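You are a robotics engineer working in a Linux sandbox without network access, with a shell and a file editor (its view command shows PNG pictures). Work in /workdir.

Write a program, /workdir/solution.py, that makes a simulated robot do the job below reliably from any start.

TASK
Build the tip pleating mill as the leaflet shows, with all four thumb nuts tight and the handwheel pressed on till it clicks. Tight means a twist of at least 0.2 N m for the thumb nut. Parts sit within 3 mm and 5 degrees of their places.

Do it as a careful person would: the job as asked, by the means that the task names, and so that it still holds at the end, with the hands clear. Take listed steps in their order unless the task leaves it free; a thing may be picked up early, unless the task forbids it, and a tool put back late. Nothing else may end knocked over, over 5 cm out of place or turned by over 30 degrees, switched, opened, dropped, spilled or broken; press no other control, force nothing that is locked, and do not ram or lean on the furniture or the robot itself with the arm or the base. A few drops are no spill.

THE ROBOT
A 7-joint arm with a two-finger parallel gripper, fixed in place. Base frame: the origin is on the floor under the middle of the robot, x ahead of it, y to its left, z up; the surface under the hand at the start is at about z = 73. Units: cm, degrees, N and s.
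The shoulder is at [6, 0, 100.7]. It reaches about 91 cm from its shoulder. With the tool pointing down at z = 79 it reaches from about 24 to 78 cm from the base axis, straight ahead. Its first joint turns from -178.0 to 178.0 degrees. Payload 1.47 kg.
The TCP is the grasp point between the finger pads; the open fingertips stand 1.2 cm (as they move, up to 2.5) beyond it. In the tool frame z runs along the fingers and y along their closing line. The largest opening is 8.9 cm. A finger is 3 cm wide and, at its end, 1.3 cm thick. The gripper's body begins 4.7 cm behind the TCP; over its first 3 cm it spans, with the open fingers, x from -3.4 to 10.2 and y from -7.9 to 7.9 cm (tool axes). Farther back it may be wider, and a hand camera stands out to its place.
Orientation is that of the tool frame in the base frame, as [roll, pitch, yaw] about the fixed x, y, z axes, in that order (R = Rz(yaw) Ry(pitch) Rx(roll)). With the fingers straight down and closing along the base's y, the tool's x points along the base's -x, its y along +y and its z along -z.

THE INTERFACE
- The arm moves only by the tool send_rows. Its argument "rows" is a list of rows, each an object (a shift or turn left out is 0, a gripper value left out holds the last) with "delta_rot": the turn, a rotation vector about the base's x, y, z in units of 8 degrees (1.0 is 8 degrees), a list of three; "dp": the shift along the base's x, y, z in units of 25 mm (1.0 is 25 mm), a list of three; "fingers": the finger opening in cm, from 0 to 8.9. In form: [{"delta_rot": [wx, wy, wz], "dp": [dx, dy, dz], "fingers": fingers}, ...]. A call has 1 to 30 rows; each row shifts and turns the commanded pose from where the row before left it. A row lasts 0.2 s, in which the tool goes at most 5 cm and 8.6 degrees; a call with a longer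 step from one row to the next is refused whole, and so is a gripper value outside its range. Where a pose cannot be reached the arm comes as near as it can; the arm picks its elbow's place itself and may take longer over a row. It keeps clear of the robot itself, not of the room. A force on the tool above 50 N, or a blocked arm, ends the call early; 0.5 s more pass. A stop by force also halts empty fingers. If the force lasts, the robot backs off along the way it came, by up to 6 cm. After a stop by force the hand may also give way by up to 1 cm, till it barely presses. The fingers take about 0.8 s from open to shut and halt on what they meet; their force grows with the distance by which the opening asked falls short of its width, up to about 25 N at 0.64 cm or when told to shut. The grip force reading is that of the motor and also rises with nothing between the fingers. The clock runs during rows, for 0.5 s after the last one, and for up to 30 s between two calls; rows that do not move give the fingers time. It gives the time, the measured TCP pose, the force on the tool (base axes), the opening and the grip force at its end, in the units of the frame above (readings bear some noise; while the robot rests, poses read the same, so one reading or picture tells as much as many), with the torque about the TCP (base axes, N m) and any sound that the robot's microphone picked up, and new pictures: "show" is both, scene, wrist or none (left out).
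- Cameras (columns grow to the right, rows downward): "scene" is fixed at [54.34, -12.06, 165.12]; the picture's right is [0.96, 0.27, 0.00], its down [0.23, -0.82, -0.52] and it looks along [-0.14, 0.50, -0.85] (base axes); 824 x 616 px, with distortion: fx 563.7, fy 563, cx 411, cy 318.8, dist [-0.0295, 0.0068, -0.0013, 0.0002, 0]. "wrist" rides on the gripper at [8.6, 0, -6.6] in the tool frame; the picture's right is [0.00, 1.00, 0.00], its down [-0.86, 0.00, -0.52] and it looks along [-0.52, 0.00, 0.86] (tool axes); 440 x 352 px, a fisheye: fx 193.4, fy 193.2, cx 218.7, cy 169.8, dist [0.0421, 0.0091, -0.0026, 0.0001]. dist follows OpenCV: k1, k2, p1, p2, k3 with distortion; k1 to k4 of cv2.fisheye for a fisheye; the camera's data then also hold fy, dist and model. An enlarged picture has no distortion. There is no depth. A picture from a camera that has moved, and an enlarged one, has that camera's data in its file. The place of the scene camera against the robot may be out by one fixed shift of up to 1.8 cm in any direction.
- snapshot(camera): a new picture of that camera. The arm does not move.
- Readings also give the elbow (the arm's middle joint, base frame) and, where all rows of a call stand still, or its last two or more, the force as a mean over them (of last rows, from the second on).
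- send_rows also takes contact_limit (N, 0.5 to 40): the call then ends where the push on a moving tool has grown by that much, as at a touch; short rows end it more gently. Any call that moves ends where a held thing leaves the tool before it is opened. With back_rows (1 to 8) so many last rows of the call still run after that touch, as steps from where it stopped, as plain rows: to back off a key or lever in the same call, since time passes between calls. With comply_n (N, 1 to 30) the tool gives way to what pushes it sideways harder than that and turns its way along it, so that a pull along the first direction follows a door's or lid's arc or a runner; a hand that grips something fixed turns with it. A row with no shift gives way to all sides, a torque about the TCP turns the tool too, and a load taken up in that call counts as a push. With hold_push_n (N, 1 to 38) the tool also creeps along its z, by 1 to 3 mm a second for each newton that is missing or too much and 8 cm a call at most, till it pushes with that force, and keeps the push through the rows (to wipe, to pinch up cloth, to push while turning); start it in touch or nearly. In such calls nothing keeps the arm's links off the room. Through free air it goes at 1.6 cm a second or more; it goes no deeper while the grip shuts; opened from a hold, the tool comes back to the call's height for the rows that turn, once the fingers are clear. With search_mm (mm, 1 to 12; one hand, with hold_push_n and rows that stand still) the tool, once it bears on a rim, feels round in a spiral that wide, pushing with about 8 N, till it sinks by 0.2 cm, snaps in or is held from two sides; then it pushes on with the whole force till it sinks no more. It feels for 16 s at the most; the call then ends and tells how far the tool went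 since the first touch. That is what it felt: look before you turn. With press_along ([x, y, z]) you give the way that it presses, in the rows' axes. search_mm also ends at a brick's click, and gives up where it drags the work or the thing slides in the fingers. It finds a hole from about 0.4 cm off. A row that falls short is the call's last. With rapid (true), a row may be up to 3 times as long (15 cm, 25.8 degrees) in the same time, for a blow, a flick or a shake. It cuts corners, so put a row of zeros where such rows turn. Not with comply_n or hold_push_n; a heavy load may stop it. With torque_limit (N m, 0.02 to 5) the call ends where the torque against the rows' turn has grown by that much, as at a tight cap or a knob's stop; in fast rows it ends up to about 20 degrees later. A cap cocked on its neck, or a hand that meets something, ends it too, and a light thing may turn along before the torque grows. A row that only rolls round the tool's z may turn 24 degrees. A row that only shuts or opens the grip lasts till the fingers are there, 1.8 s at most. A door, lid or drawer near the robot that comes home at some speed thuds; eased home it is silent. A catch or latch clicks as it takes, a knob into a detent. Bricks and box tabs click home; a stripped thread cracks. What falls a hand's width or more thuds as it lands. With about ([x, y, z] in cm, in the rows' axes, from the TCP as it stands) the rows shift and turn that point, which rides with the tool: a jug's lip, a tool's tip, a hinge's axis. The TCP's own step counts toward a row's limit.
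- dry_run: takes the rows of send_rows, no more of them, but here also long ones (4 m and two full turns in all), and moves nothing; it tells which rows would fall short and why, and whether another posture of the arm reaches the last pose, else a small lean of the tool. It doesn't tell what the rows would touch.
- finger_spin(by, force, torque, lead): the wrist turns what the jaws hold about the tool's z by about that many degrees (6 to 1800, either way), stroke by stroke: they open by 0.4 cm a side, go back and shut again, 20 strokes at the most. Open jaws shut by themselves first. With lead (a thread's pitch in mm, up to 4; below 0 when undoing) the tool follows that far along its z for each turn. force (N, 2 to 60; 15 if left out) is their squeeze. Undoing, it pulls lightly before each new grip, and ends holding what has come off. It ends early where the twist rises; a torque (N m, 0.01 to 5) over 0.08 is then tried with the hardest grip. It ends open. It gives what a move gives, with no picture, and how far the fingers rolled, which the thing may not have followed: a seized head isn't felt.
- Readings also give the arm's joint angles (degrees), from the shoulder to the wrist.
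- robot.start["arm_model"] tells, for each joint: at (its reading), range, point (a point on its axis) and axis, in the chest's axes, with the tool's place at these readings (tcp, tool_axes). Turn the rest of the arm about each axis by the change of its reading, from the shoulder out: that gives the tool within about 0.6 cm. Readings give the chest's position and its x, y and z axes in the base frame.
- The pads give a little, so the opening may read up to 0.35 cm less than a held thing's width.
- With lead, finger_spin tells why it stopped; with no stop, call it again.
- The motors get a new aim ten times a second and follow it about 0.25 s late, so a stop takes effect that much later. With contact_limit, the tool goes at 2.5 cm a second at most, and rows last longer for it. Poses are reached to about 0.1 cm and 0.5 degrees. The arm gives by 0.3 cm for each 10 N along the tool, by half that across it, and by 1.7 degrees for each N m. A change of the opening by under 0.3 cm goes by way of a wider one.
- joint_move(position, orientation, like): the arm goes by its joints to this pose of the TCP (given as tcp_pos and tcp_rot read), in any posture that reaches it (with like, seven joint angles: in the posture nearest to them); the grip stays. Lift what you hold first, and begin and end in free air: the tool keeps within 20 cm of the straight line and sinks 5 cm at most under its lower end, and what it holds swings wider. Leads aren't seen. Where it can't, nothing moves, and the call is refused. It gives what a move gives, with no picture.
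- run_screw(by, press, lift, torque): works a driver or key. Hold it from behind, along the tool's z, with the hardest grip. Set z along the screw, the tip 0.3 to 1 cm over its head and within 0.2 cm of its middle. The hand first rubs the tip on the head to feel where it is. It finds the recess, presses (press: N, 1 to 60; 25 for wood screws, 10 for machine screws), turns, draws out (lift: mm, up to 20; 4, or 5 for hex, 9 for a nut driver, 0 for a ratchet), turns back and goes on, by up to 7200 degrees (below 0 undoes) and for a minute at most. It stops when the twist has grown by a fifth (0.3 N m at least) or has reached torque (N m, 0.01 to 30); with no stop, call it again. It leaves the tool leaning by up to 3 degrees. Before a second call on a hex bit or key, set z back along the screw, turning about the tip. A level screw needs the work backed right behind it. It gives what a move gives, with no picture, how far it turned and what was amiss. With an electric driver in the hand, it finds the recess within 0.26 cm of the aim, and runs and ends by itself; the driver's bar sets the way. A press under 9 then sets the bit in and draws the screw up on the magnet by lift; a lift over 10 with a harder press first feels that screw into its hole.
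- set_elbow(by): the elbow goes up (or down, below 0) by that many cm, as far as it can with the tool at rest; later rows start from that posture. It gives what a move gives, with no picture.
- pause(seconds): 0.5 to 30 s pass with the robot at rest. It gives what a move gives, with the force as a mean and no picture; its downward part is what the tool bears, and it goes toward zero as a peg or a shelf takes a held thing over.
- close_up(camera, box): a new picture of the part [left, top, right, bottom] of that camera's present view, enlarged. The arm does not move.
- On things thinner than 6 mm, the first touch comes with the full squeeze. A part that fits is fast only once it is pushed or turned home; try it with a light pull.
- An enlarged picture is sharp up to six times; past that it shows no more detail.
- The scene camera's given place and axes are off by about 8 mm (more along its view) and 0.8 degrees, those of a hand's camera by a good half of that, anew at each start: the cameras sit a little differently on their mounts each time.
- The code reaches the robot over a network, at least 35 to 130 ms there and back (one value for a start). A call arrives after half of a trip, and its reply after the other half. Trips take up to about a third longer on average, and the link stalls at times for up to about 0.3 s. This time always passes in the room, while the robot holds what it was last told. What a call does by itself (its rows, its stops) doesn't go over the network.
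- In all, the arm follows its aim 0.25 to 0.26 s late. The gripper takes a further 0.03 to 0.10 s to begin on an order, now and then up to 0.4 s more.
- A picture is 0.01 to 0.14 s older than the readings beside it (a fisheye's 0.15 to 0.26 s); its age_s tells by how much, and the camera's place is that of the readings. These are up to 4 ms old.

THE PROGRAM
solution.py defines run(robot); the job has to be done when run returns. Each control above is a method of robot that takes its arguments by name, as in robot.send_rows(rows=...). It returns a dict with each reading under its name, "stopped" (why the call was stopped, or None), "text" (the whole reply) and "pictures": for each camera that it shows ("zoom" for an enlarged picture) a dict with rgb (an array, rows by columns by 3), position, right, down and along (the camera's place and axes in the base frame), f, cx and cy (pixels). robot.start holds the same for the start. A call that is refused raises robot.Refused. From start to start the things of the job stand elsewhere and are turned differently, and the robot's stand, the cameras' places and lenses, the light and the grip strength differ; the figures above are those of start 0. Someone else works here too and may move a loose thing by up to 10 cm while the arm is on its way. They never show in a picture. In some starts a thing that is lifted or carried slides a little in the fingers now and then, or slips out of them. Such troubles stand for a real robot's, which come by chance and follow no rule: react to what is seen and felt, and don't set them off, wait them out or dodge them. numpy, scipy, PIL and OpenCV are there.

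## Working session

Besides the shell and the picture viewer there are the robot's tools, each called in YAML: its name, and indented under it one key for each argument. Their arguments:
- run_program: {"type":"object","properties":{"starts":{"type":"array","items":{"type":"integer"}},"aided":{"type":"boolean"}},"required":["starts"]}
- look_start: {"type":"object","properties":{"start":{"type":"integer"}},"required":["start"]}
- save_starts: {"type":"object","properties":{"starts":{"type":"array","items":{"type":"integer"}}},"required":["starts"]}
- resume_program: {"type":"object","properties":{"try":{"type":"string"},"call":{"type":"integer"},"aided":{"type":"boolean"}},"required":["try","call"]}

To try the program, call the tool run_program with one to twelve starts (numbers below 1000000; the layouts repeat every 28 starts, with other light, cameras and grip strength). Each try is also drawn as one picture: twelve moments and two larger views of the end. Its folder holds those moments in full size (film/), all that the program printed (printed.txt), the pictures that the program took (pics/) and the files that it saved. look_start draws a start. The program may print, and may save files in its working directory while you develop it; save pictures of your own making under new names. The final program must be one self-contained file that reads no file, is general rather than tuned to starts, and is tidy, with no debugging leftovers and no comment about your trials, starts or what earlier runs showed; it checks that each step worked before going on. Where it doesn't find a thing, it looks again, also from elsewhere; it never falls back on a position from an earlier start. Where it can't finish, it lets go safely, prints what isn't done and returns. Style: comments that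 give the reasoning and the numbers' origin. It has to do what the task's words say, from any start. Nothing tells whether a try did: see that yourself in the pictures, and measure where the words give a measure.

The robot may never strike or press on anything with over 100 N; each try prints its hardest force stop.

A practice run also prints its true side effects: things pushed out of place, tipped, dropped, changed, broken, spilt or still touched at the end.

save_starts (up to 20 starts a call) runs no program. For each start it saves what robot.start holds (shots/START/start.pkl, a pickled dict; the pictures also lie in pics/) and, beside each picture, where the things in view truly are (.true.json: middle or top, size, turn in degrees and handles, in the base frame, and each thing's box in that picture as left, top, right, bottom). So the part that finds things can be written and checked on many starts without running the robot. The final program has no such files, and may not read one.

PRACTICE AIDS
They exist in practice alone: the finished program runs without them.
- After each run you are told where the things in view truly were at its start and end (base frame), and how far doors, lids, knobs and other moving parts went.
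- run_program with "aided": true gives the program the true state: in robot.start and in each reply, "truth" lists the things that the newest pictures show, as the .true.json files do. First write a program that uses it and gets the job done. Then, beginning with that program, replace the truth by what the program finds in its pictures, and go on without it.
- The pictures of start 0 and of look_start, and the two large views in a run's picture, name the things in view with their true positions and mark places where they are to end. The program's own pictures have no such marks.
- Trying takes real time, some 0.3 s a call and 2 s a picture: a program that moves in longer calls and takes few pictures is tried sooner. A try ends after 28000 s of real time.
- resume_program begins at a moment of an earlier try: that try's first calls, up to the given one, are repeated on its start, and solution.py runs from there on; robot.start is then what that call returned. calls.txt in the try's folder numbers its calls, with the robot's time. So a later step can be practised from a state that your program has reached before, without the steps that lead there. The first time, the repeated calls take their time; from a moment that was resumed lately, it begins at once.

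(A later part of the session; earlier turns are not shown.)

```bash
cd /workdir && cat src/57_fallen.py src/60_planning.py
```

```text
# ----------------------------------------------------------------------------
# Making out a part that may lie anyhow: on its side, askew, on the mill
# ----------------------------------------------------------------------------
def lookalikes(kind, T, any_way_up=False):
    """The poses that T may have been mistaken for: turned by quarters, or off by a rib or a rim."""
    shape, poses = kind.shape, [T]
    core = pose(shape.mid * [kind is not STEEL, 1, 1])      # the steel roller's body lies off its middle
    for R in Rotation.create_group("O").as_matrix() if any_way_up else [turn(T[2, :3], a) for a in (90, 180, 270)]:
        U = T @ core @ pose(R=R) @ inverse(core)
        overlaps = shape.distance(apply(inverse(T) @ U, shape.corners)).mean() < 1.2
        if overlaps and all(angle_apart(U, V @ kind.alike).min() > 20 for V in poses):
            poses.append(U)
    offsets = {STEEL: (0, -0.5, 0.5, -1, 1), BRASS: (0, -0.5, 0.5, -1, 1), WHEEL: (0, -0.5, 0.5)}.get(kind, (0,))
    return [U @ pose(x * EX) for U in poses for x in offsets if not x or any_way_up or abs(U[2, 0]) < 0.5]


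def colour_votes(bench, view, part):
    """For each cell of a view's chart: up to 1 for the part's colour where another colour was due,
    down to -1 where the colour that was due is there."""
    top = TopView(view, bench.chart, bench.strip | bench.wood)

    def loosely(kind):
        # Flanks are darker than tops, and glint; the pale and the dark grey have no room for that.
        return top.like(kind.tint + np.array([(-0.03, 0.1), (-0.1, 0.1), (-1, 0.6)]) * (kind not in (WHITE, NUT)))

    base, uprights = (top.outline(shape, bench.base) > 0 for shape in (BASE.shape, UPRIGHTS))
    covers = {p: cv2.dilate(top.outline(p.shape, p.T), np.ones((3, 3))) > 0
              for p in bench.parts if p.T is not None and p is not part}
    plate = base & top.seen & ~np.any([uprights, *covers.values()], axis=0)
    due = np.where(bench.room_on_wood > 0.5, top.wood, 1)
    if bench.board is not None:
        due = np.where(top.outline(BOARD.shape, bench.board), top.like(BOARD.tint), due)
    if plate.any():
        grey = np.median(top.tint[plate], axis=0)
        due = np.where(base, top.like(grey[:, None] + np.outer([0.1, 0.12, 0.25], SIDES)), due)
    due = np.where(uprights, loosely(STEEL), due)
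    for p, cover in covers.items():
        due = np.where(cover, np.maximum(loosely(p.kind), due), due)
    own = loosely(part.kind) * (1 - top.wood)
    return (own * (1 - due) - (1 - own) * (0.4 + 0.6 * due)) * top.seen


class Space:
    """A grid of 30 x 30 x 16 cm over a point of the bench that tells where a part may be: near 1 where
    all views show its colour, below 0 where they show something else or a known thing stands."""
    CELL, CELLS = 0.4, (76, 76, 41)

    def __init__(self, bench, part, views, centre):
        self.kind, self.shape, self.rng = part.kind, part.shape, np.random.default_rng(0)
        self.corner = np.array([centre[0] - 15, centre[1] - 15, bench.height - 1])
        self.points = points = self.corner + self.CELL * np.indices(self.CELLS).reshape(3, -1).T
        things, votes = bench.things(part), []
        for view in views:
            sight = points - view.eye
            on_bench = view.eye + sight * (view.eye[2] - bench.height) / np.maximum(-sight[:, 2:], 1.0)
            votes.append(bench.chart.read(colour_votes(bench, view, part), on_bench))
        likely = np.max(votes, axis=0) > 0.1
        for view, vote in zip(views, votes):
            vote[likely] *= ~view.hidden(points[likely], things)
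        taken = points[:, 2] < bench.height - 0.3
        for shape, T in things:
            taken[likely] |= shape.distance(apply(inverse(T), points[likely])) < -0.15
        votes = np.mean(votes, axis=0)
        self.seen = gaussian_filter(votes.reshape(self.CELLS), 0.6)
        self.free = gaussian_filter(np.where(taken, -1.5, votes).reshape(self.CELLS), 0.6)
        # Points just under the part's surface, and points a little way out from it.
        cloud = self.shape.mid + self.rng.uniform(-1, 1, (40000, 3)) * (np.ptp(self.shape.corners, axis=0) / 2 + 1)
        gap = self.shape.distance(cloud)
        self.within, self.around = cloud[(gap < -0.05) & (gap > -0.4)][:150], cloud[(gap > 0.3) & (gap < 0.9)][:150]

    def score(self, poses):
        """High where the part's colour fills a pose and ends at its surface."""
        def mean(layer, points):
            cells = (points @ poses[:, :3, :3].transpose(0, 2, 1) + poses[:, None, :3, 3] - self.corner) / self.CELL
            cells = np.moveaxis(np.rint(cells).astype(int), -1, 0)
            return layer.ravel()[np.ravel_multi_index(cells, self.CELLS, mode="clip")].mean(1)

        return mean(self.free, self.within) - 0.7 * mean(self.seen, self.around)

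    def best_of(self, poses, most):
        """The poses that score best, no two of them alike."""
        out, middles = [], poses[:, :3] @ [*self.shape.mid, 1]
        for i in np.argsort(-self.score(poses)):
            if all(np.linalg.norm(middles[i] - middles[j]) > 0.9
                   or angle_apart(poses[i], poses[j] @ self.kind.alike).min() > 25 for j in out):
                out.append(i)
                if len(out) == most:
                    break
        return list(poses[out])

    def search(self):
        """Strew poses where the colour is; each then takes ever smaller random steps, and keeps those that pay."""
        def poses_of(middles, turns):
            poses = np.tile(np.eye(4), (len(turns), 1, 1))
            poses[:, :3, :3], poses[:, :3, 3] = turns, middles - turns @ self.shape.mid
            return poses

        weight = np.maximum(self.free.ravel(), 0) ** 3 + 1e-9
        middles = self.rng.choice(self.points, 4000, p=weight / weight.sum())
        turns = Rotation.from_quat(self.rng.normal(size=(4000, 4))).as_matrix()
        scores = self.score(poses_of(middles, turns))
        for k, step in enumerate(np.geomspace(1.0, 0.12, 90)):
            shifts, swings = step * self.rng.normal(size=(2, *middles.shape))
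            m, t = middles + 0.7 * shifts, Rotation.from_rotvec(swings / self.shape.size).as_matrix() @ turns
            s = self.score(poses_of(m, t))
            better = s > scores
            middles[better], turns[better], scores[better] = m[better], t[better], s[better]
            if k in (15, 35):
                keep = np.argsort(-scores)[:len(scores) // 2]
                middles, turns, scores = middles[keep], turns[keep], scores[keep]
        return self.best_of(poses_of(middles, turns)[scores >= min(0.6 * scores.max(), scores.max())], 24)


def can_lie(bench, part, T):
    """A part is neither within another one, nor afloat."""
    middle, skin = apply(T, part.shape.mid), apply(T, part.shape.skin(0.3))
    others = [p for p in bench.parts if p.T is not None and p is not part]
    gaps = [shape.distance(apply(inverse(U), skin)).min() for shape, U in bench.things(part)]
    return (all(p.shape.distance(apply(inverse(p.T), middle)) > 0.2 for p in others)
            and min(skin[:, 2].min() - bench.height, *gaps) < 0.5)


def free_pose(bench, part, wide, close, centre, sightings):
    """A part's pose near a point and its support, from wide and enlarged views of several sides.
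    Colour proposes the poses, and the edges decide."""
    kind, shape, screens = part.kind, part.shape, bench.things(part)
    space = Space(bench, part, wide, centre)
    starts = space.search() + sightings
    starts += [T for k, at in STEPS if k is kind for T in lookalikes(kind, bench.base @ pose(at))]
    if kind is NUT:
        # A nut has nearly the grey of the base's plate; there it is sought only lying flat, which leaves less choice.
        grid = itertools.product(np.arange(-7.5, 7.5, 0.2), np.arange(-11, 11, 0.2), [PLATE_TOP])
        flat = space.best_of(np.array([bench.base @ pose(at) for at in grid]), 12)
        either_way_up = [T @ rest for T in flat for rest in kind.rests[::2]]
        starts.append(best_fit(close, shape, either_way_up, 0.3, screens=screens)[0])
    T, _ = best_fit(close, shape, [T for T in starts if can_lie(bench, part, T)] or starts, 0.3, six_moves, screens)
    nudges = space.rng.normal(size=(20, 6)) * np.repeat([0.3, 0.4 / shape.size], 3)      # out of a near miss
    starts = [T] + [moved(T, six_moves(T), by) for by in nudges]
    if kind is NUT:
        # Colour tells where so small a thing is, but hardly which way it faces when it stands on its rim.
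        middle = apply(T, shape.mid)
        starts += [kind.settled(flat_pose(*middle, yaw) @ pose(R=turn(EX, 90)) @ pose(-shape.mid), bench.level(middle))
                   for yaw in range(0, 360, 30)]
    T, _ = best_fit(close, shape, starts, 0.2, six_moves, screens)
    T, support = best_fit(close, shape, lookalikes(kind, T, any_way_up=True), 0.15, six_moves, screens)
    # A few edges fit anywhere, so the support counts in full only where a good third of them is in view.
    whole = sum(len(shape.edges(apply(inverse(T), view.eye), 0.3)[0]) for view in close)
    return T, support * min(edge_length(close, shape, T, screens) / (0.35 * whole), 1) * can_lie(bench, part, T)


# ----------------------------------------------------------------------------
# Choosing grasps and ways
# ----------------------------------------------------------------------------
RELEASE_PLAY = 0.8          # how much wider than a part the fingers open to let go


@functools.lru_cache(None)
def grasps(kind, fine):
    """The grasps of a kind of part: the tool's poses in the part's axes, the widths and the costs.

    The hand may lean about the closing line and hold the part off the pads' middle; that lets
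    a leaning hand pinch a low part with the corners of its pads.  The fine set also has
    shallower holds, and holds away from the part's middle.
    """
    out = []
    for pinch in kind.pinches:
        offsets = itertools.product(*[np.linspace(-r, r, 1 + 2 * int(np.ceil(r / 1.5))) for r in pinch.room * fine])
        depths = pinch.depths + (pinch.depths[-1] - 0.3,) * fine
        for offset, side, lean in itertools.product(offsets, SIDES, np.arange(0, 360, 7.5 if fine else 15)):
            y = side * np.eye(3)[pinch.axis]
            z = turn(y, lean) @ np.eye(3)[pinch.axis - 1]
            x = np.cross(y, z)
            for aside, depth in itertools.product((0, -0.45, 0.45, -0.9, 0.9), depths):
                tcp = pinch.middle + offset - aside * x + (depth - tip_length(pinch.width)) * z
                out.append((pose(tcp, np.column_stack([x, y, z])), pinch.width,
                            pinch.cost + np.abs(offset).sum() + abs(aside) + 1.5 * (depths[0] - depth)))
    return [np.array(column) for column in zip(*out)]


class Plan:
    """Grip a part with the tool at `pick`, from that opening, which leaves it at the pose `gripped`;
    let go of it when it has the pose `goal`."""

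    def __init__(self, pick, width, opening, gripped, goal, cost, final):
        self.pick, self.width, self.opening = pick, width, min(opening, WIDEST)
        self.gripped, self.goal, self.cost, self.final = gripped, goal, cost, final


class Planner:
    """Plans for one part among the things as they are known now.  A fine planner is for
    awkward places: it tries more grasps, with the fingers opened less.  With `askew` the hand meets
    the part's near end by that many degrees off square, and the fingers turn it as they shut."""
    MOST_LEAN = 62          # beyond this the hand's body meets the bench, and the reach grows no more
    MOST_SPIN = 160         # the last joint ends at 175 degrees

    def __init__(self, arm, bench, part, fine, askew=0):
        self.arm, self.bench, self.part, self.kind, self.fine = arm, bench, part, part.kind, fine
        self.play = 3.5 if askew else 0.7 if fine else 1.3
        self.widest = 3.0 if askew else WIDEST      # gripped askew by its far ends, a part is only pushed away
        ends = apply(part.T, self.kind.pinches[0].middle + np.outer(SIDES, self.kind.pinches[0].room))
        near_end = min(ends, key=lambda end: np.linalg.norm(end - arm.shoulder))
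        self.gripped = pose(near_end, turn(EZ, askew)) @ pose(-near_end) @ part.T
        self.cloud = np.vstack([apply(T, shape.skin(0.3)) for shape, T in bench.things(part)])
        self.cloud = self.cloud[self.cloud[:, 2] > bench.height + 0.1].astype(np.float32)
        self.floor = np.maximum(cv2.erode(bench.relief(part), np.ones((3, 3))), 0.2)
        self.stances = np.array([pose(R=pointing_down(azimuth) @ turn(EY, lean)) for azimuth in range(0, 360, 30)
                                 for lean in np.linspace(-60, 60, 17 if fine else 9)])

    def comfort(self, tools, width, fair_lean=25):
        """What each tool pose costs for its lean, its reach and its nearness to unknown things;
        infinite where it can't be taken, or has a corner of the hand in the bench or a thing."""
        arm, bench = self.arm, self.bench
        lean = np.degrees(np.arccos(np.clip(-tools[:, 2, 2], -1, 1)))
        slack, spin = arm.slack(tools), np.abs(arm.spin(tools))
        inward = -(tools[:, :3, 2] * unit((tools[:, :3, 3] - arm.shoulder) * [1, 1, 0])).sum(1)
        cost = ((lean / fair_lean) ** 2 + 0.6 * np.maximum(2.5 - slack, 0) + 4 * np.maximum(inward, 0)
                + np.maximum(spin - 130, 0) / 20 + np.clip(15 - arm.bend(tools), 0, 15) / 10)
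        ok = (lean < self.MOST_LEAN) & (slack > 0.3) & (spin < self.MOST_SPIN) & (np.abs(tools[:, 2, 1]) < 0.72)
        corners = hand_shape(width, self.play).corners @ tools[ok, :3, :3].transpose(0, 2, 1) + tools[ok, None, :3, 3]
        above = corners[..., 2] - bench.height
        room = bench.chart.read(bench.room_behind, corners) + np.maximum(above - 15, 0)
        sunk = (above < bench.chart.read(self.floor, corners)).any(1)
        cost[ok] += np.where(sunk, np.inf, 2 * np.maximum(1.5 - room.min(1), 0))
        return np.where(ok, cost, np.inf)

    def crowding(self, tool, hand, own):
        """What a tool pose costs for the least gap between the things (the part itself at pose `own`)
        and the forearm or the hand, with the hand's way in along its z."""
        cloud = np.vstack([self.cloud, apply(own, self.part.shape.skin(0.3))])
        wrist = self.arm.wrist(tool)
        tall, along = cloud[cloud[:, 2] > wrist[2] - 9] - wrist, unit(self.arm.shoulder - wrist)
        if (np.linalg.norm(tall - np.outer(np.maximum(tall @ along, 0), along), axis=1) < 7).any():
            return np.inf
        q = apply(inverse(tool), cloud)
        q = q[(np.abs(q - [3, 0, -13]) < [9.5, 9.7, 16.5]).all(1)]
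        gap = 0.8
        for box in hand.all:
            d = q - box.mid
            d[:, :2] = np.abs(d[:, :2])     # not so along z: the box has swept all that lies behind it
            gap = (d - box.half).max(1).min(initial=gap)
            if gap < 0.12:
                return np.inf
        return 4 * (0.8 - gap) ** 2 / 0.8

    def picks(self, most=3000):
        """Ways to grip the part where it lies, about in the order of their cost: (cost, tool pose, width)."""
        G, widths, costs = grasps(self.kind, self.fine)
        tools = (self.gripped @ self.kind.alike[:, None] @ G).reshape(-1, 4, 4)
        widths, costs = np.tile(widths, len(self.kind.alike)), np.tile(costs, len(self.kind.alike))
        # Turns that leave the part as it was give the same tool pose more than once.
        keys = np.round(np.column_stack([tools[:, :3].reshape(-1, 12), widths]), 3) + 0.0
        keep = np.unique(keys, axis=0, return_index=True)[1]
        keep = keep[widths[keep] <= self.widest]
        tools, widths, costs = tools[keep], widths[keep], costs[keep]
        for width in set(widths):
            costs[widths == width] += self.comfort(tools[widths == width], width)
        costs += angle_apart(tools, self.arm.tool) / 200
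        for T in self.part.shunned:
            costs += 6 * ((angle_apart(tools, T) < 25) & (np.linalg.norm(tools[:, :3, 3] - T[:3, 3], axis=1) < 2))
        return [(costs[i], tools[i], widths[i]) for i in np.argsort(costs)[:most] if np.isfinite(costs[i])]

    def best_place(self, pick, width, goals, costs, limit, final):
        """The cheapest of some poses to bring the part to, if gripped at `pick`: (cost, pose)."""
        tools = goals @ inverse(self.gripped) @ pick
        # A part goes in best with the tool upright; a nut only so, as it is spun about the tool's z.
        fair_lean = 50 if not final else 1 if self.kind is NUT else 12
        costs = costs + self.comfort(tools, width, fair_lean) + angle_apart(tools, pick) / 300
        best = (limit, None)
        for i in np.argsort(costs)[:8]:
            if costs[i] < best[0]:
                cost = costs[i] + self.crowding(tools[i], hand_shape(width, RELEASE_PLAY), goals[i])
                if cost < best[0]:
                    best = (cost, goals[i])
        return best

    def best_plan(self, picks, places, least, final, limit):
        """The cheapest plan under a limit.  places(pick, width) gives poses, and costs of `least` or more."""
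        best = None
        for cost, pick, width in picks:
            if cost + least >= limit:
                break
            # Here the fingers come in open, so their ends need room for their whole thickness.
            cost += self.crowding(pick, hand_shape(width, self.play, thick=1.3), self.part.T)
            if cost + least < limit:
                place_cost, goal = self.best_place(pick, width, *places(pick, width), limit - cost, final)
                if goal is not None:
                    best = Plan(pick, width, width + self.play, self.gripped, goal, cost + place_cost, final)
                    limit = best.cost - 0.05
        return best

    def asides(self, pick, width, spots, worth):
        """Poses in which a grasp can set the part down at some spots, and their costs.  It may be let go
        on an edge, to tip into the rest that is wanted, or up to 1.2 cm high where the fingers would
        meet the bench first.  `worth` has a cost for each rest."""
        kind, shape = self.kind, self.part.shape
        poses = self.stances @ inverse(pick) @ self.gripped
        rest, tilt = kind.nearest_rest(poses)
        keep = tilt < kind.sway[rest] + 3
        poses, costs = poses[keep], (worth[rest] + tilt / 20)[keep]
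        costs += angle_apart(poses[:, None], self.bench.base @ kind.alike).min(1) / 120
        poses[:, :2, 3] = -poses[:, :2, :3] @ shape.mid
        poses[:, 2, 3] = -(poses[:, 2, :3] @ shape.corners.T).min(1)
        heights = (poses @ inverse(self.gripped) @ pick)[:, 2]
        fall = np.maximum(0.25 - heights[:, 3] - (heights[:, :3] @ hand_shape(width, self.play).corners.T).min(1), 0)
        poses[:, 2, 3] += fall
        costs += np.where(fall < 1.2, 2 * (fall > 0) + 5 * fall, np.inf)
        return (np.concatenate([pose(spot) @ poses for spot in spots]),
                np.concatenate([costs + 0.5 * k for k in range(len(spots))]))

    def plan(self, goal):
        """Straight to the goal if one grasp suits both ends; else to a free place, to be gripped anew."""
        part, picks, goals = self.part, self.picks(), goal @ self.kind.alike
        direct = self.best_plan(picks, lambda *_: (goals, 0.0), 0.0, True, 30)
        spots, rest = self.bench.free_spots(part), self.kind.nearest_rest(part.T)[0]
        if not spots or direct and (direct.cost < 6 or part.set_aside and rest == 0):
            return direct
        # The nearer its rest to the one in the mill, the better; round parts may roll.  Moving it
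        # without turning it over pays only once.
        worth = 12.0 * np.arange(len(self.kind.rests)) + (10 if self.kind in (STEEL, BRASS, WHEEL) else 4)
        worth[rest] += 15 * (part.set_aside + (rest > 0))
        return self.best_plan(picks, lambda *grasp: self.asides(*grasp, spots, worth), worth.min(), False,
                              direct.cost if direct else 100) or direct

    def resting_place(self, width):
        """Where to set down the part that the tool holds now; None if there is no such place."""
        tool, spots = self.arm.tool, self.bench.free_spots(self.part)
        worth = 12.0 * np.arange(len(self.kind.rests))
        return self.best_place(tool, width, *self.asides(tool, width, spots, worth), 100, False)[1] if spots else None


def plan_for(arm, bench, part, goal):
    """The best plan for a part, or None.  The fine search is slow, so it is left for hard cases."""
    plan = Planner(arm, bench, part, fine=False).plan(goal)
    if plan is None or plan.cost > 30:
        fine = Planner(arm, bench, part, fine=True).plan(goal)
        if plan is None or fine and fine.cost < plan.cost - 5:
            plan = fine
    # At the end of its reach the hand can only point away from the robot, whichever way the part lies.
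    for askew in (20, -20, 35, -35):
        plan = plan or Planner(arm, bench, part, fine=True, askew=askew).plan(goal)
    return plan


def step_out(bench, part, tool, width):
    """The sideways step after which a gripped part can go straight up: none, unless it lies under
    something, such as the shaft's end."""
    cloud = np.vstack([apply(T, shape.skin(0.3)) for shape, T in bench.things(part)])
    foot = apply(part.T, part.shape.corners)[:, 2].min()
    cloud = cloud[(cloud[:, 2] > foot + 0.3) & (np.linalg.norm((cloud - part.middle)[:, :2], axis=1) < 14)]

    def gap(shift):
        return min(shape.distance(apply(inverse(T), cloud - shift)).min(initial=9)
                   for shape, T in ((part.shape, part.T), (hand_shape(width), tool)))

    least = min(0.3, gap(0) - 0.1)
    for length, azimuth in [(0, 0), *itertools.product((1, 2, 3, 4.5), range(0, 360, 30))]:
        step = length * heading(azimuth)
        way = [t * step + 0.3 * EZ for t in (0.25, 0.5, 0.75)] + [step + z * EZ for z in np.arange(0.3, 12, 0.5)]
        if all(gap(shift) > least for shift in way):
            return step
    return np.zeros(3)


def lifts_for(arm, bench, poses, load=None):
    """How far each pose must rise for the hand and its load (points in the tool's axes) to be 2 cm over everything."""
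    points = np.vstack([hand_shape(round(arm.opening, 1)).skin(2.0), *([] if load is None else [load])])
    relief = bench.height + bench.skyline(2.5) + 2.0
    return np.array([max(0, (bench.chart.read(relief, p) - p[:, 2]).max()) for p in (apply(T, points) for T in poses)])


def way_over(arm, bench, goal, load=None):
    """Poses from here to the goal that pass over everything.  The way stays low where it can,
    so that nothing has far to fall."""
    poses = arm.line(arm.aim, goal)
    lifts = lifts_for(arm, bench, poses, load) if bench else np.zeros(1)
    if not lifts.any():
        return [arm.drawn_in(T, 0.3) for T in poses]
    # Rise a row early, come down a row late, and leave no dip between two obstacles.
    z = np.array([T[2, 3] for T in poses]) + maximum_filter1d(lifts, 3)
    z = np.minimum(np.maximum.accumulate(z), np.maximum.accumulate(z[::-1])[::-1])
    rows = np.arange(len(z))
    z = (z - 3.0 * np.abs(rows[:, None] - rows)).max(1)
    raised = [arm.drawn_in(shifted(T, (height - T[2, 3]) * EZ), 0.3) for T, height in zip(poses, z)]
    return arm.straight(arm.aim, raised[0]) + raised + raised[-1:] + arm.straight(raised[-1], goal)


def travel(arm, bench, goal, load=None, **options):
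    """Go to a pose over everything, and once more if the arm had to be untwisted.  False if it didn't get there."""
    stopped = arm.follow(way_over(arm, bench, goal, load), rest=2, **options)
    if not stopped and arm.is_twisted():
        # Leaning outward, even a flipped wrist can rise.  The joints' way may sink by 5 cm, and has to clear the mill.
        azimuth, *_, spin = arm.unfold(arm.tool)
        stopped = arm.follow(way_over(arm, bench, arm.fold([azimuth, 45, 6, 0, -20, spin]), load))
        if not stopped and arm.tool[2, 3] > BENCH_HEIGHT + STUD_TOP + 8:
            arm.untwist()
            stopped = arm.reply["stopped"] or arm.follow(way_over(arm, bench, goal, load), rest=2, **options)
    return not stopped and arm.is_at(goal, 1.0)
```

```bash
cd /workdir && cat src/65_looking.py
```

```text
# ----------------------------------------------------------------------------
# Looking round
# ----------------------------------------------------------------------------
class Unfinished(Exception):
    """The job can't go on."""


def viewpoint(arm, target, distance, spin, lean=(0, 0)):
    """A tool pose from which the hand camera sees a point, 16 degrees off the tool's z and so clear of the fingers."""
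    R = arm.fold([bearing(target - arm.shoulder), 0, 0, *lean, spin])[:3, :3]
    eye = target - distance * R @ turn(EY, -16) @ EZ
    return arm.drawn_in(pose(eye - R @ CAMERA[:3, 3], R))


def calibrate(views, base):
    """Fit the base's pose and the hand camera's mounting error to views from several sides.

    The error turns with the hand and the base doesn't, which tells them apart.
    Returns both, and the least support among the views.
    """
    mount, at = np.eye(4), np.zeros(10)
    # Expected errors: any for the base, 0.3 cm for the bench's height, 0.5 cm and 0.6 degrees for the mount.
    stiffness = 1 / np.array([3, 3, 0.1, 0.3] + [0.5] * 3 + [0.01] * 3) ** 2
    for spread in (1.0, 0.6, 0.3, 0.15, 0.08, 0.04, 0.04):
        for view in views:
            view.set_mount(mount)
        edges = [e for e in (Edges(v, BASE.shape, base, 3 * spread) for v in views) if e.count >= 8]
        if len(edges) < 3:
            return base, mount, 0.0
        moves = free_height_moves(base)
        rates = [np.hstack([e.rates(moves), -e.rates(six_moves(e.view.T))]) for e in edges]
        x = settle_edges(edges, rates, spread, spread / 2, stiffness, at)
        base, mount, at = moved(base, moves, x[:4]), mount @ moved(np.eye(4), six_moves(np.eye(4)), x[4:]), at + x
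    supports = [e.support() for e in edges]
    if len(edges) > 4 and min(supports) < 0.85 * np.median(supports):
        # A view that disagrees with the others would turn the base by degrees; it is left out.
        return calibrate([e.view for e, support in zip(edges, supports) if support > min(supports)], base)
    return base, mount, min(supports)


class Lookout:
    """Finds the base, calibrates the hand camera on it, and keeps the picture of the bench up to date."""

    def __init__(self, arm):
        self.arm, self.robot = arm, arm.robot
        self.bench = None
        self.scene_mount = None
        self.rounds = itertools.cycle([(27, (135, 45, -45, -135)), (23, (150, 70, -20, -110))])    # see make_out

    def go(self, T, **options):
        """Take the empty hand to a pose over everything.  False if it didn't get there."""
        arrived = travel(self.arm, self.bench, T, **options)
        self.arm.raise_elbow()
        return arrived

    def begin(self):
        for base in self.sightings_of_base():
            if base is not None and self.measure_base(base):
                self.seek(self.bench.parts, 4)
                return
        raise Unfinished("the mill's base is not to be made out")

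    def sightings_of_base(self):
        """Rough poses of the base: from the fixed camera, then from a sweep with the hand camera."""
        arm = self.arm
        start = bearing(arm.tool[:3, 3] - arm.shoulder)
        yield find_base(View(self.robot.start["pictures"]["scene"]), arm.shoulder)
        for offset in (0, -35, 35, -70, 70, -105):
            target = (arm.shoulder + 52 * heading(start + offset)) * [1, 1, 0] + BENCH_HEIGHT * EZ
            self.go(viewpoint(arm, target, 45, 90), fingers=WIDEST)
            yield find_base(arm.look(), arm.shoulder)

    def measure_base(self, base):
        """Look at the base from several sides, and take in the bench round it.  False if it isn't there."""
        arm, wide, close = self.arm, [], []
        first = 1 if arm.spin(arm.tool) > 0 else -1
        # Spins either way show the mount's error across the tool, and leans its error along it.  The slanting
        # views (the second, fifth and sixth) tell a roll of the camera from a turn of the base.
        stances = (110, 25, 0), (90, -20, 0), (0, 0, -28), (-110, -25, 0), (-90, 20, 0), (-20, 0, 10)
        for spin, aside, inward in stances:
            self.go(viewpoint(arm, apply(base, 4 * EZ), 33, first * spin, (first * aside, inward)), fingers=WIDEST)
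            wide.append(arm.look())
            seen = None if close else find_base(wide[-1], arm.shoulder)
            base = base if seen is None else seen
            close.append(arm.look_at(apply(base, BASE.shape.corners), 15) or wide[-1])
        fitted, mount, support = max((calibrate(close, base @ flat_pose(0, 0, 0, yaw)) for yaw in (0, 180)),
                                     key=lambda c: c[2])
        if support < 0.35:      # the base gives 0.5 to 0.6, and 0.3 if taken the wrong way round
            return False
        # The chamfers make the base look 0.1 cm lower than it is, so the task's figure stands if it is near.
        if abs(fitted[2, 3] - BENCH_HEIGHT) < 0.35:
            fitted[2, 3] = BENCH_HEIGHT
        arm.mount, self.bench = mount, Bench(fitted, arm.shoulder)
        self.survey_scene()
        for view in wide:
            view.set_mount(mount)
            self.bench.survey(view)
        return True

    def survey_scene(self):
        """Take in the fixed camera's picture, moved so that the base is where the hand camera found it."""
        first, base = self.scene_mount is None, self.bench.base
        view = View((self.robot.start if first else self.robot.snapshot(camera="scene"))["pictures"]["scene"])
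        if first:
            seen = find_base(view, self.arm.shoulder)
            agrees = seen is not None and np.abs(seen - base).max() < 8 and angle_apart(seen, base) < 8
            self.scene_mount = inverse(view.T) @ base @ inverse(seen) @ view.T if agrees else np.eye(4)
        view.set_mount(self.scene_mount)
        self.bench.survey(view, fixed_camera=True)

    def look_down_on(self, target, distance=24, spin=None):
        """Bring the hand camera over a point; the hand leans out to far ones."""
        arm = self.arm
        spin = np.clip(arm.spin(arm.tool), -120, 120) if spin is None else spin
        lean = np.clip(2 * (np.hypot(*(target - arm.shoulder)[:2]) - 62), 0, 35)
        T = viewpoint(arm, target, distance, spin, (0, -lean))
        self.go(arm.drawn_in(shifted(T, lifts_for(arm, self.bench, [T])[0] * EZ)), fingers=WIDEST)

    def seek(self, parts, most=99, enough=all):
        """Look from one place after another till the parts are found."""
        arm, bench = self.arm, self.bench
        places = [(p.last_seen, 26, None) for p in parts if p.T is None and p.last_seen is not None]
        places += [(P, 24, 0 if abs(arm.spin(arm.tool)) > 50 else 100) for P, _, _ in places]
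        places += [(apply(bench.base, (x, y, 0)), 38, spin) for spin in (-70, 70)
                   for x, y in ((-28, 4), (28, 4), (0, 10), (-14, -8), (14, -8), (-45, 12), (45, 12))]
        for k, (target, distance, spin) in enumerate(places[:most]):
            if enough(p.T is not None for p in parts):
                return
            self.look_down_on(target, distance, spin)
            bench.survey(arm.look())
            if k % 3 == 0 and not enough(p.T is not None for p in parts):
                self.survey_scene()

    def make_out(self, part, centre):
        """Look from four sides for a part that may lie anyhow within 15 cm of a point.  If it isn't there, it
        is lost, unless it was sighted further off.  Neighbours that have moved may have been knocked over."""
        arm, bench, wide, close = self.arm, self.bench, [], []
        centre = np.array([centre[0], centre[1], bench.height + 3])
        others = {p: p.middle for p in bench.parts if p.loose and p is not part}
        part.fell, part.views, sightings = True, [], [part.T]
        distance, spins = next(self.rounds)
        for spin in spins[::1 if arm.spin(arm.tool) > 0 else -1]:
            self.look_down_on(centre, distance, spin)
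            wide.append(arm.look())
            close.append(arm.look_at(ring(centre, 2, 13, 5)[0]) or wide[-1])
            bench.survey(wide[-1])
            sightings.append(part.T)
        for p, middle in others.items():
            p.fell |= np.linalg.norm(middle - centre) < 15 and (p.T is None or np.linalg.norm(p.middle - middle) > 0.7)
        sightings = [T for T in sightings if T is not None]
        T, support = free_pose(bench, part, wide, close, centre, sightings)
        # A part that is there has a support of 0.44 to 0.8, chance edges give up to 0.4; a sighting there helps.
        sighted = any(part.shape.outside(U, T) < 1 for U in sightings)
        if support > (0.33 if sighted else 0.42):
            self.settle(part, T, close)
        elif part.T is not None and np.linalg.norm(part.middle - centre) < 12:
            part.lose()

    def settle(self, part, T, views):
        """Note a pose that was fitted freely; if it is all but at rest, it is at rest."""
        resting = part.kind.settled(T, self.bench.level(apply(T, part.shape.mid)))
        part.T, part.doubt, part.views = resting if part.shape.outside(T, resting) < 0.17 else T, 0.1, views

    def locate(self, parts):
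        """Look for the missing ones of some like parts, till one at least is known."""
        self.seek(parts, 3)
        for part in parts:
            if part.T is None and part.last_seen is not None:
                self.make_out(part, part.last_seen)
        self.seek(parts, enough=any)
        for x, y in ((0, 0), (-22, 0), (22, 0), (0, 22), (-22, 22), (22, 22), (0, 0)):
            if all(part.T is None for part in parts):
                self.make_out(parts[0], apply(self.bench.base, (x, y, 0)))

    def examine(self, part):
        """Look round from where the hand is, then closely at the part.
        False if it isn't there, or if the hand had to move to make it out."""
        arm, bench, expected = self.arm, self.bench, part.middle
        bench.survey(arm.look())
        if part.T is None or np.linalg.norm(part.middle - expected) > 3:
            return False
        poses, screens = lookalikes(part.kind, part.T), bench.things(part)
        view = arm.look_at(np.vstack([apply(T, part.shape.corners) for T in poses]), 8)
        if view is None:
            return False
        if part.views:
            T, support = fit([view], part.shape, part.T, 0.15, screens=screens)
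            if support > 0.28 and part.shape.outside(part.T, T) < 0.3:
                self.settle(part, fit(part.views + [view], part.shape, part.T, 0.1, six_moves, screens)[0], part.views)
                return True
        elif not part.fell:
            moves = flat_moves if bench.level(part.middle) == bench.height else free_height_moves
            T, _ = best_fit([view], part.shape, poses, 0.3, moves, screens)
            # A second round gives each lookalike the benefit of the place that the best one has found.
            T, support = best_fit([view], part.shape, lookalikes(part.kind, T), 0.1, moves, screens)
            if support > 0.42:
                part.T, part.doubt = T, 0.03
                return True
        self.make_out(part, part.middle)
        return False

    def confirm(self, part, goal):
        """Look whether a part that was just let go has stayed at its goal; if not, note where it is."""
        arm, bench, views = self.arm, self.bench, []
        part.T, poses = goal, lookalikes(part.kind, goal, part.fell)
        for _ in range(2):
            if views:
                self.look_down_on(goal[:3, 3], 20, -np.sign(arm.spin(arm.tool)) * 60)
            views.append(arm.look_at(np.vstack([apply(T, part.shape.corners) for T in poses]), 8))
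            T, support = best_fit(views, part.shape, poses, 0.2, free_height_moves, bench.things(part))
            if support > 0.35 and part.shape.apart(T, goal) < 0.3:
                return True
        part.T = T
        if support < 0.35:
            part.lose()
        self.make_out(part, goal[:3, 3])
        return part.lies_at(goal)
```

```bash
cd /workdir && cat src/70_job.py
```

```text
# ----------------------------------------------------------------------------
# The job
# ----------------------------------------------------------------------------
class Slipped(Exception):
    """The part has left the fingers."""


class Job:
    TOUCH = 5.0             # N; the force reading's noise is 0.5 N
    TWIST = 0.3             # N m; the task asks for 0.2 at least
    SEATED = 0.3            # cm; a part that has missed its seat stays 0.5 cm short or more
    THREAD = 0.55           # cm; a loose nut rests this far above its block

    def __init__(self, robot):
        self.robot, self.arm = robot, Arm(robot)
        self.lookout = Lookout(self.arm)
        self.bench = None
        self.part = self.width = None       # the held part and its width between the pads
        self.in_hand = self.outline = None  # its pose in the tool's axes, and how it looked when it was gripped
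        self.steps_done = 0

    def run(self):
        self.lookout.begin()
        self.bench = self.lookout.bench
        for kind, at in STEPS:
            self.install(kind, self.bench.base @ pose(at))
            self.steps_done += 1

    def install(self, kind, goal):
        """Bring one part of a kind to its place, whatever comes between."""
        for _ in range(20):
            try:
                if self.part:
                    self.put_back()
                if self.attempt(self.choose(kind, goal), goal):
                    return
            except Slipped:
                self.after_slip()
        raise Unfinished(f"a {kind.name} would not go into its place")

    def attempt(self, part, goal):
        """One go at a part.  True if it is in its place after that."""
        if part.views and part.lies_at(goal) and part.kind not in (NUT, WHEEL):     # it slipped right into it
            part.T, part.placed = goal, True
            return True
        plan = self.approach(part, goal)
        if plan is None or not self.take(part, plan):
            return False
        if not plan.final:
            self.put_down(plan.goal)
            return False
        return self.put_in(plan.goal) and self.finish(part, plan.goal)

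    def choose(self, kind, goal):
        """Of the parts of a kind that are left, the one that was already handled, else the nearest."""
        left = [p for p in self.bench.parts if p.kind is kind and not p.placed]
        if any(p.T is None for p in left):
            self.lookout.locate(left)
        left = [p for p in left if p.T is not None]
        if not left:
            raise Unfinished(f"a {kind.name} is not to be found")
        return min(left, key=lambda p: (not (p.fell or p.set_aside), np.linalg.norm(p.middle - goal[:3, 3])))

    # ---- taking a part up

    def approach(self, part, goal):
        """Hover 7 cm short of a grasp that was planned on a fresh, close look.  None if the part has gone."""
        arm = self.arm
        plan = plan_for(arm, self.bench, part, goal)
        for _ in range(3):
            if plan is None:
                # Seen from nearer by, there may be a way after all.
                self.lookout.look_down_on(part.middle)
            else:
                hover = arm.drawn_in(plan.pick @ pose(-7 * EZ), 0.3)
                if not self.lookout.go(hover, fingers=plan.opening):
                    part.shunned.append(plan.pick)
                    return None
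            if not self.lookout.examine(part):
                return None
            old, plan = plan, plan_for(arm, self.bench, part, goal)
            if old and plan and old.opening == plan.opening and angle_apart(old.pick, plan.pick) < 20 \
                    and np.linalg.norm(old.pick[:3, 3] - plan.pick[:3, 3]) < 2.5:
                return plan
        return None

    def take(self, part, plan):
        """Grip the part and lift it by 2 cm.  False, with the hand drawn back, if that didn't work."""
        arm = self.arm
        hover = arm.drawn_in(plan.pick @ pose(-6.5 * EZ), 0.3)
        step = step_out(self.bench, part, plan.pick, plan.width)
        way_in = [arm.drawn_in(T, 0.2) for T in arm.straight(hover, plan.pick, 0.5)]
        arm.follow(arm.straight(arm.aim, hover) + way_in, rest=1, contact_limit=self.TOUCH)
        part.views = []
        # The pads give, so the opening reads up to 0.35 cm short.
        if arm.is_at(plan.pick) and -0.4 < arm.grip(0) - plan.width < 0.3:
            middle = apply(inverse(arm.tool), plan.pick[:3, 3])
            # The fingers centre the part and square it up; along their pads it stays where it was.
            self.in_hand = pose(middle * [1, 0, 1]) @ inverse(plan.pick) @ plan.gripped
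            self.part, self.width, part.held = part, plan.width, True
            self.note_hold()
            corners = [arm.aim] + [arm.drawn_in(shifted(arm.aim, by), 0.2)
                                   for by in (0.3 * EZ, 0.3 * EZ + step, 2 * EZ + step)]
            # The heaviest part weighs 4 N; what takes 15 N to lift is caught on something.
            if not self.move_held([T for a, b in zip(corners, corners[1:]) for T in arm.straight(a, b, 0.5)],
                                  contact_limit=15):
                return True
            self.part, part.held = None, False
        arm.grip(plan.opening)
        arm.move(hover)
        part.doubt, part.fell = 1.0, True
        part.shunned.append(plan.pick)
        return False

    # ---- carrying it

    def look_in_hand(self, model, gain):
        """Picture the held part and fit a model to it: the view, the pose and its support.
        More freedom always fits a little better, so a pose far from the expected one has to gain support."""
        arm = self.arm
        view = arm.look_at(apply(arm.tool @ self.in_hand, self.part.shape.corners), 15) or arm.look()
        tool, expected = view.tool, view.tool @ self.in_hand
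        slides, pivot = [slide(tool[:3, i]) for i in range(3)], swing(tool[:3, 1], apply(tool, (0, 0, 1.5)))
        near = fit([view], model, expected, 0.15, lambda _: slides)
        down = unit(-EZ + tool[2, 1] * tool[:3, 1])      # the way that its weight draws it between the pads
        starts = [shifted(moved(expected, [pivot], [np.radians(a)]), d * down)
                  for d in (0, 0.4, 0.8, 1.2) for a in (0, -7, 7, -15, 15)]
        starts += [shifted(expected, x * tool[:3, 0]) for x in (-0.6, 0.6)]
        far = max((fit([view], model, T, 0.25, lambda _: slides + [pivot]) for T in starts), key=lambda f: f[1])
        return view, *(far if far[1] > near[1] + gain else near)

    def note_hold(self):
        """Keep the outline of the freshly gripped part.  One picture tells a thing's distance badly, so
        the part is taken to be at its old height, and a small difference is the fit's, not the part's."""
        shape = self.outline = self.part.shape
        view, T, support = self.look_in_hand(shape, 0.1)
        if support > 0.4:       # else something stands in the way
            expected, middle = view.tool @ self.in_hand, apply(T, shape.mid)
            sight = unit(middle - view.eye)
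            level = shifted(T, sight * (apply(expected, shape.mid) - middle)[2] / min(sight[2], -0.4))
            if support > 0.55 and shape.apart(level, expected) > 0.45:
                self.in_hand = inverse(view.tool) @ level
            self.outline = Outline(view, shape, T, view.tool @ self.in_hand)

    def check_hold(self):
        """Look whether the part has slid in the fingers, and go on from where it is now.  False if it has
        swung round or can't be made out (a good hold has a support of 0.5 to 0.8); it then needs a new grip."""
        part = self.part
        view, T, support = self.look_in_hand(self.outline, 0.1 if self.outline is part.shape else 0.04)
        expected = view.tool @ self.in_hand
        if support < 0.38 or angle_apart(T, expected) > 12:
            part.fell = True
            return part.set_aside > 3       # by then it is the light that is poor, not the hold
        was, now = apply(expected, part.shape.corners), apply(T, part.shape.corners)
        if np.linalg.norm(np.cross(now - was, unit(was - view.eye)), axis=1).max() > 0.12:
            self.in_hand = inverse(view.tool) @ T
        return True

    def move_held(self, poses, **options):
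        stopped = self.arm.follow(poses, **options)
        self.feel_grip()
        return stopped

    def feel_grip(self):
        if self.arm.opening < self.width - 0.45:
            raise Slipped

    def tool_for(self, T):
        """The tool's pose that gives the held part the pose T."""
        return T @ inverse(self.in_hand)

    def bring(self, T, step=3.5, **options):
        """Take the held part straight to a pose.  Returns why the arm stopped on the way, or None."""
        return self.move_held(self.arm.straight(self.arm.aim, self.tool_for(T), step), **options)

    def carry(self, T):
        """Take the held part to a pose over everything.  False unless it gets there, lying well in the fingers."""
        arm, load = self.arm, apply(self.in_hand, self.part.shape.skin(1.0))
        arrived = travel(arm, self.bench, arm.drawn_in(self.tool_for(T), 0.3), load)
        self.feel_grip()
        return self.check_hold() and arrived

    def let_go(self):
        """Open a little, and note where the part was left."""
        arm, part = self.arm, self.part
        part.T, part.doubt, part.held, self.part = arm.tool @ self.in_hand, 0.3, False, None
        arm.grip(min(self.width + RELEASE_PLAY, WIDEST))

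    def draw_back(self):
        arm = self.arm
        arm.follow([arm.drawn_in(T, 0.2) for T in arm.straight(arm.aim, arm.aim @ pose(-7 * EZ), 1.5)], rest=2)

    def after_slip(self):
        """Find the part again.  If it still hangs in the fingers by a corner, it is lowered first."""
        arm, part = self.arm, self.part
        if arm.grip(0) > 0.3:
            arm.move(shifted(arm.aim, (self.bench.height + 3 - arm.aim[2, 3]) * EZ), 0.5, contact_limit=self.TOUCH)
            self.width = arm.opening
            self.let_go()
            self.draw_back()
        part.T, part.set_aside, self.part = arm.tool @ self.in_hand, 0, None
        part.lose()
        part.last_seen[2] = self.bench.height
        self.lookout.make_out(part, part.last_seen)

    def put_down(self, T):
        """Set the held part on the bench at a pose, to be taken up anew."""
        part = self.part
        self.carry(shifted(T, (6 if part.fell else 2.5) * EZ))      # it may hang lower than is known
        self.bring(shifted(T, -0.5 * EZ), 0.25, contact_limit=self.TOUCH)
        self.let_go()
        part.fell |= part.kind.nearest_rest(part.T)[1] > 5
        part.T, part.doubt = part.kind.settled(part.T, self.bench.level(part.middle)), 1.0
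        part.set_aside += 1
        self.draw_back()

    def put_back(self):
        """Set the held part down at a free place if the hold allows it, else where it came from."""
        part, source = self.part, self.part.T
        part.T = self.arm.tool @ self.in_hand
        T = Planner(self.arm, self.bench, part, fine=True).resting_place(self.width)
        self.put_down(source if T is None else T)

    # ---- putting it in

    def put_in(self, goal):
        """Fit the held part at its goal.  False, with the part lifted out again, if it won't go."""
        arm, kind, mill = self.arm, self.part.kind, self.bench.base
        over_studs = self.bench.height + STUD_TOP + 0.8 - apply(goal, kind.shape.corners)[:, 2].min()
        # The handwheel comes down 0.8 cm off the shaft's end, wherever the roller's play has left that.
        outward = mill[:3, 0] * (SHAFT_END + 1.0 - apply(inverse(mill), goal[:3, 3])[0]) * (kind is WHEEL)
        entry = shifted(goal, over_studs * EZ + outward)
        steady = self.carry(shifted(entry, 1.2 * EZ))
        for _ in range(3):
            if not steady:
                break
            self.bring(entry, 0.3, rest=1)      # slowly, as that ends more exactly
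            if kind is WHEEL:
                seated = self.press_on(goal, outward)
            else:
                seated = self.push(shifted(goal, self.THREAD * EZ * (kind is NUT)))
            if seated:
                return True
            out = shifted(arm.aim, (entry - arm.aim @ self.in_hand)[2, 3] * EZ)
            self.move_held(arm.straight(arm.aim, out, 1.0), rest=2, contact_limit=20)
            steady = self.check_hold()
        return False

    def short_of(self, T, way):
        return (self.tool_for(T)[:3, 3] - self.arm.tool[:3, 3]) @ way

    def push(self, T):
        """Lower the part till it bears at the pose T.  False if it stays higher.

        The holes have 0.05 cm of play, about what the arm and the camera are good for.  Where the part
        rubs on a stud, the hand yields to the sideways force; where it stands on a rim, it feels for the hole.
        """
        arm, short, felt = self.arm, np.inf, False
        for force in (6, 8, 11, 14, 17, 20):
            before = short
            self.bring(shifted(T, -0.25 * EZ), 0.3, contact_limit=force)
            short = self.short_of(T, -EZ)
            if short < 0.15:
                break
            if short < before - 0.1:
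                arm.wait()
                T = shifted(T, 0.015 * arm.force * [1, 1, 0])
            elif short < self.SEATED or felt:
                break
            else:
                arm.feel_for_hole(-EZ, 8)
                self.feel_grip()
                T, felt = shifted(T, (arm.tool - self.tool_for(T))[:3, 3] * [1, 1, 0]), True
        return short < self.SEATED

    def press_on(self, goal, outward):
        """Lower the handwheel beside the shaft and press it on till it clicks."""
        arm, way = self.arm, -unit(outward)
        if self.bring(shifted(goal, outward), 0.5, rest=2, contact_limit=self.TOUCH):
            return False
        clicked = False
        for force in (6, 12, 18, 25):
            self.bring(shifted(goal, way * (0.3 + force / 20)), 0.2, contact_limit=force)
            clicked = arm.heard("snap") or arm.heard("click")
            if not clicked and self.short_of(goal, way) > 0.9:
                arm.feel_for_hole(way, 8)
                self.feel_grip()
                clicked = arm.heard("snap") or arm.heard("click")
                off = (arm.tool - self.tool_for(goal))[:3, 3]
                goal = shifted(goal, off - (off @ way) * way)
            if clicked or self.short_of(goal, way) > 0.9:
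                break
        if clicked:
            # The press has pushed the roller to the end of its play; a light pull brings it back to the middle.
            self.bring(goal, 0.1, rest=1, contact_limit=self.TOUCH)
        else:
            self.bring(shifted(goal, outward), 0.4, rest=1, contact_limit=15)
        return clicked

    def finish(self, part, goal):
        """Leave the part in its place, a nut run down tight, and look at it.  False if it has to be done again."""
        self.let_go()
        fast = part.kind is not NUT or self.tighten(goal)
        self.draw_back()
        part.placed = self.lookout.confirm(part, goal) and fast
        return part.placed

    def tighten(self, goal):
        """Run the nut down till the twist rises.  Before each spell the open hand is set upright over the stud."""
        arm = self.arm
        lowest = goal[2, 3] + 0.3 + tip_length(self.width)      # the fingertips keep 0.3 cm off the block
        height = lowest + self.THREAD
        for _ in range(7):
            arm.move(pose((*goal[:2, 3], max(height, lowest)), pointing_down(bearing(arm.tool[:3, 0]))), 0.2, rest=1)
            arm.spin_fingers(by=720, force=15, torque=self.TWIST, lead=1.0)       # the thread's pitch is 1 mm
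            height = arm.tool[2, 3]
            if arm.opening < self.width:        # the fingers found only the stud
                break
            if "torque asked" in (arm.reply["stopped"] or ""):
                return True
            if arm.reply["stopped"]:
                arm.grip(self.width + RELEASE_PLAY)
        return False

    def withdraw(self):
        """Set down what is still held, and take the hand well clear of everything."""
        arm = self.arm
        if self.part:
            with contextlib.suppress(Slipped):
                self.put_back()
        q = arm.unfold(arm.aim)
        arm.move(arm.drawn_in(shifted(arm.aim, max(0, BENCH_HEIGHT + 30 - arm.aim[2, 3]) * EZ)), contact_limit=15)
        arm.follow(arm.line(arm.aim, arm.fold([q[0], 36, 8, 0, 0, np.clip(q[5], -90, 90)])))


def run(robot):
    job = Job(robot)
    try:
        job.run()
    except (Unfinished, robot.Refused) as reason:
        print(f"Not done: {reason}. Still to fit:", ", ".join(kind.name for kind, _ in STEPS[job.steps_done:]))
    finally:
        job.withdraw()
```

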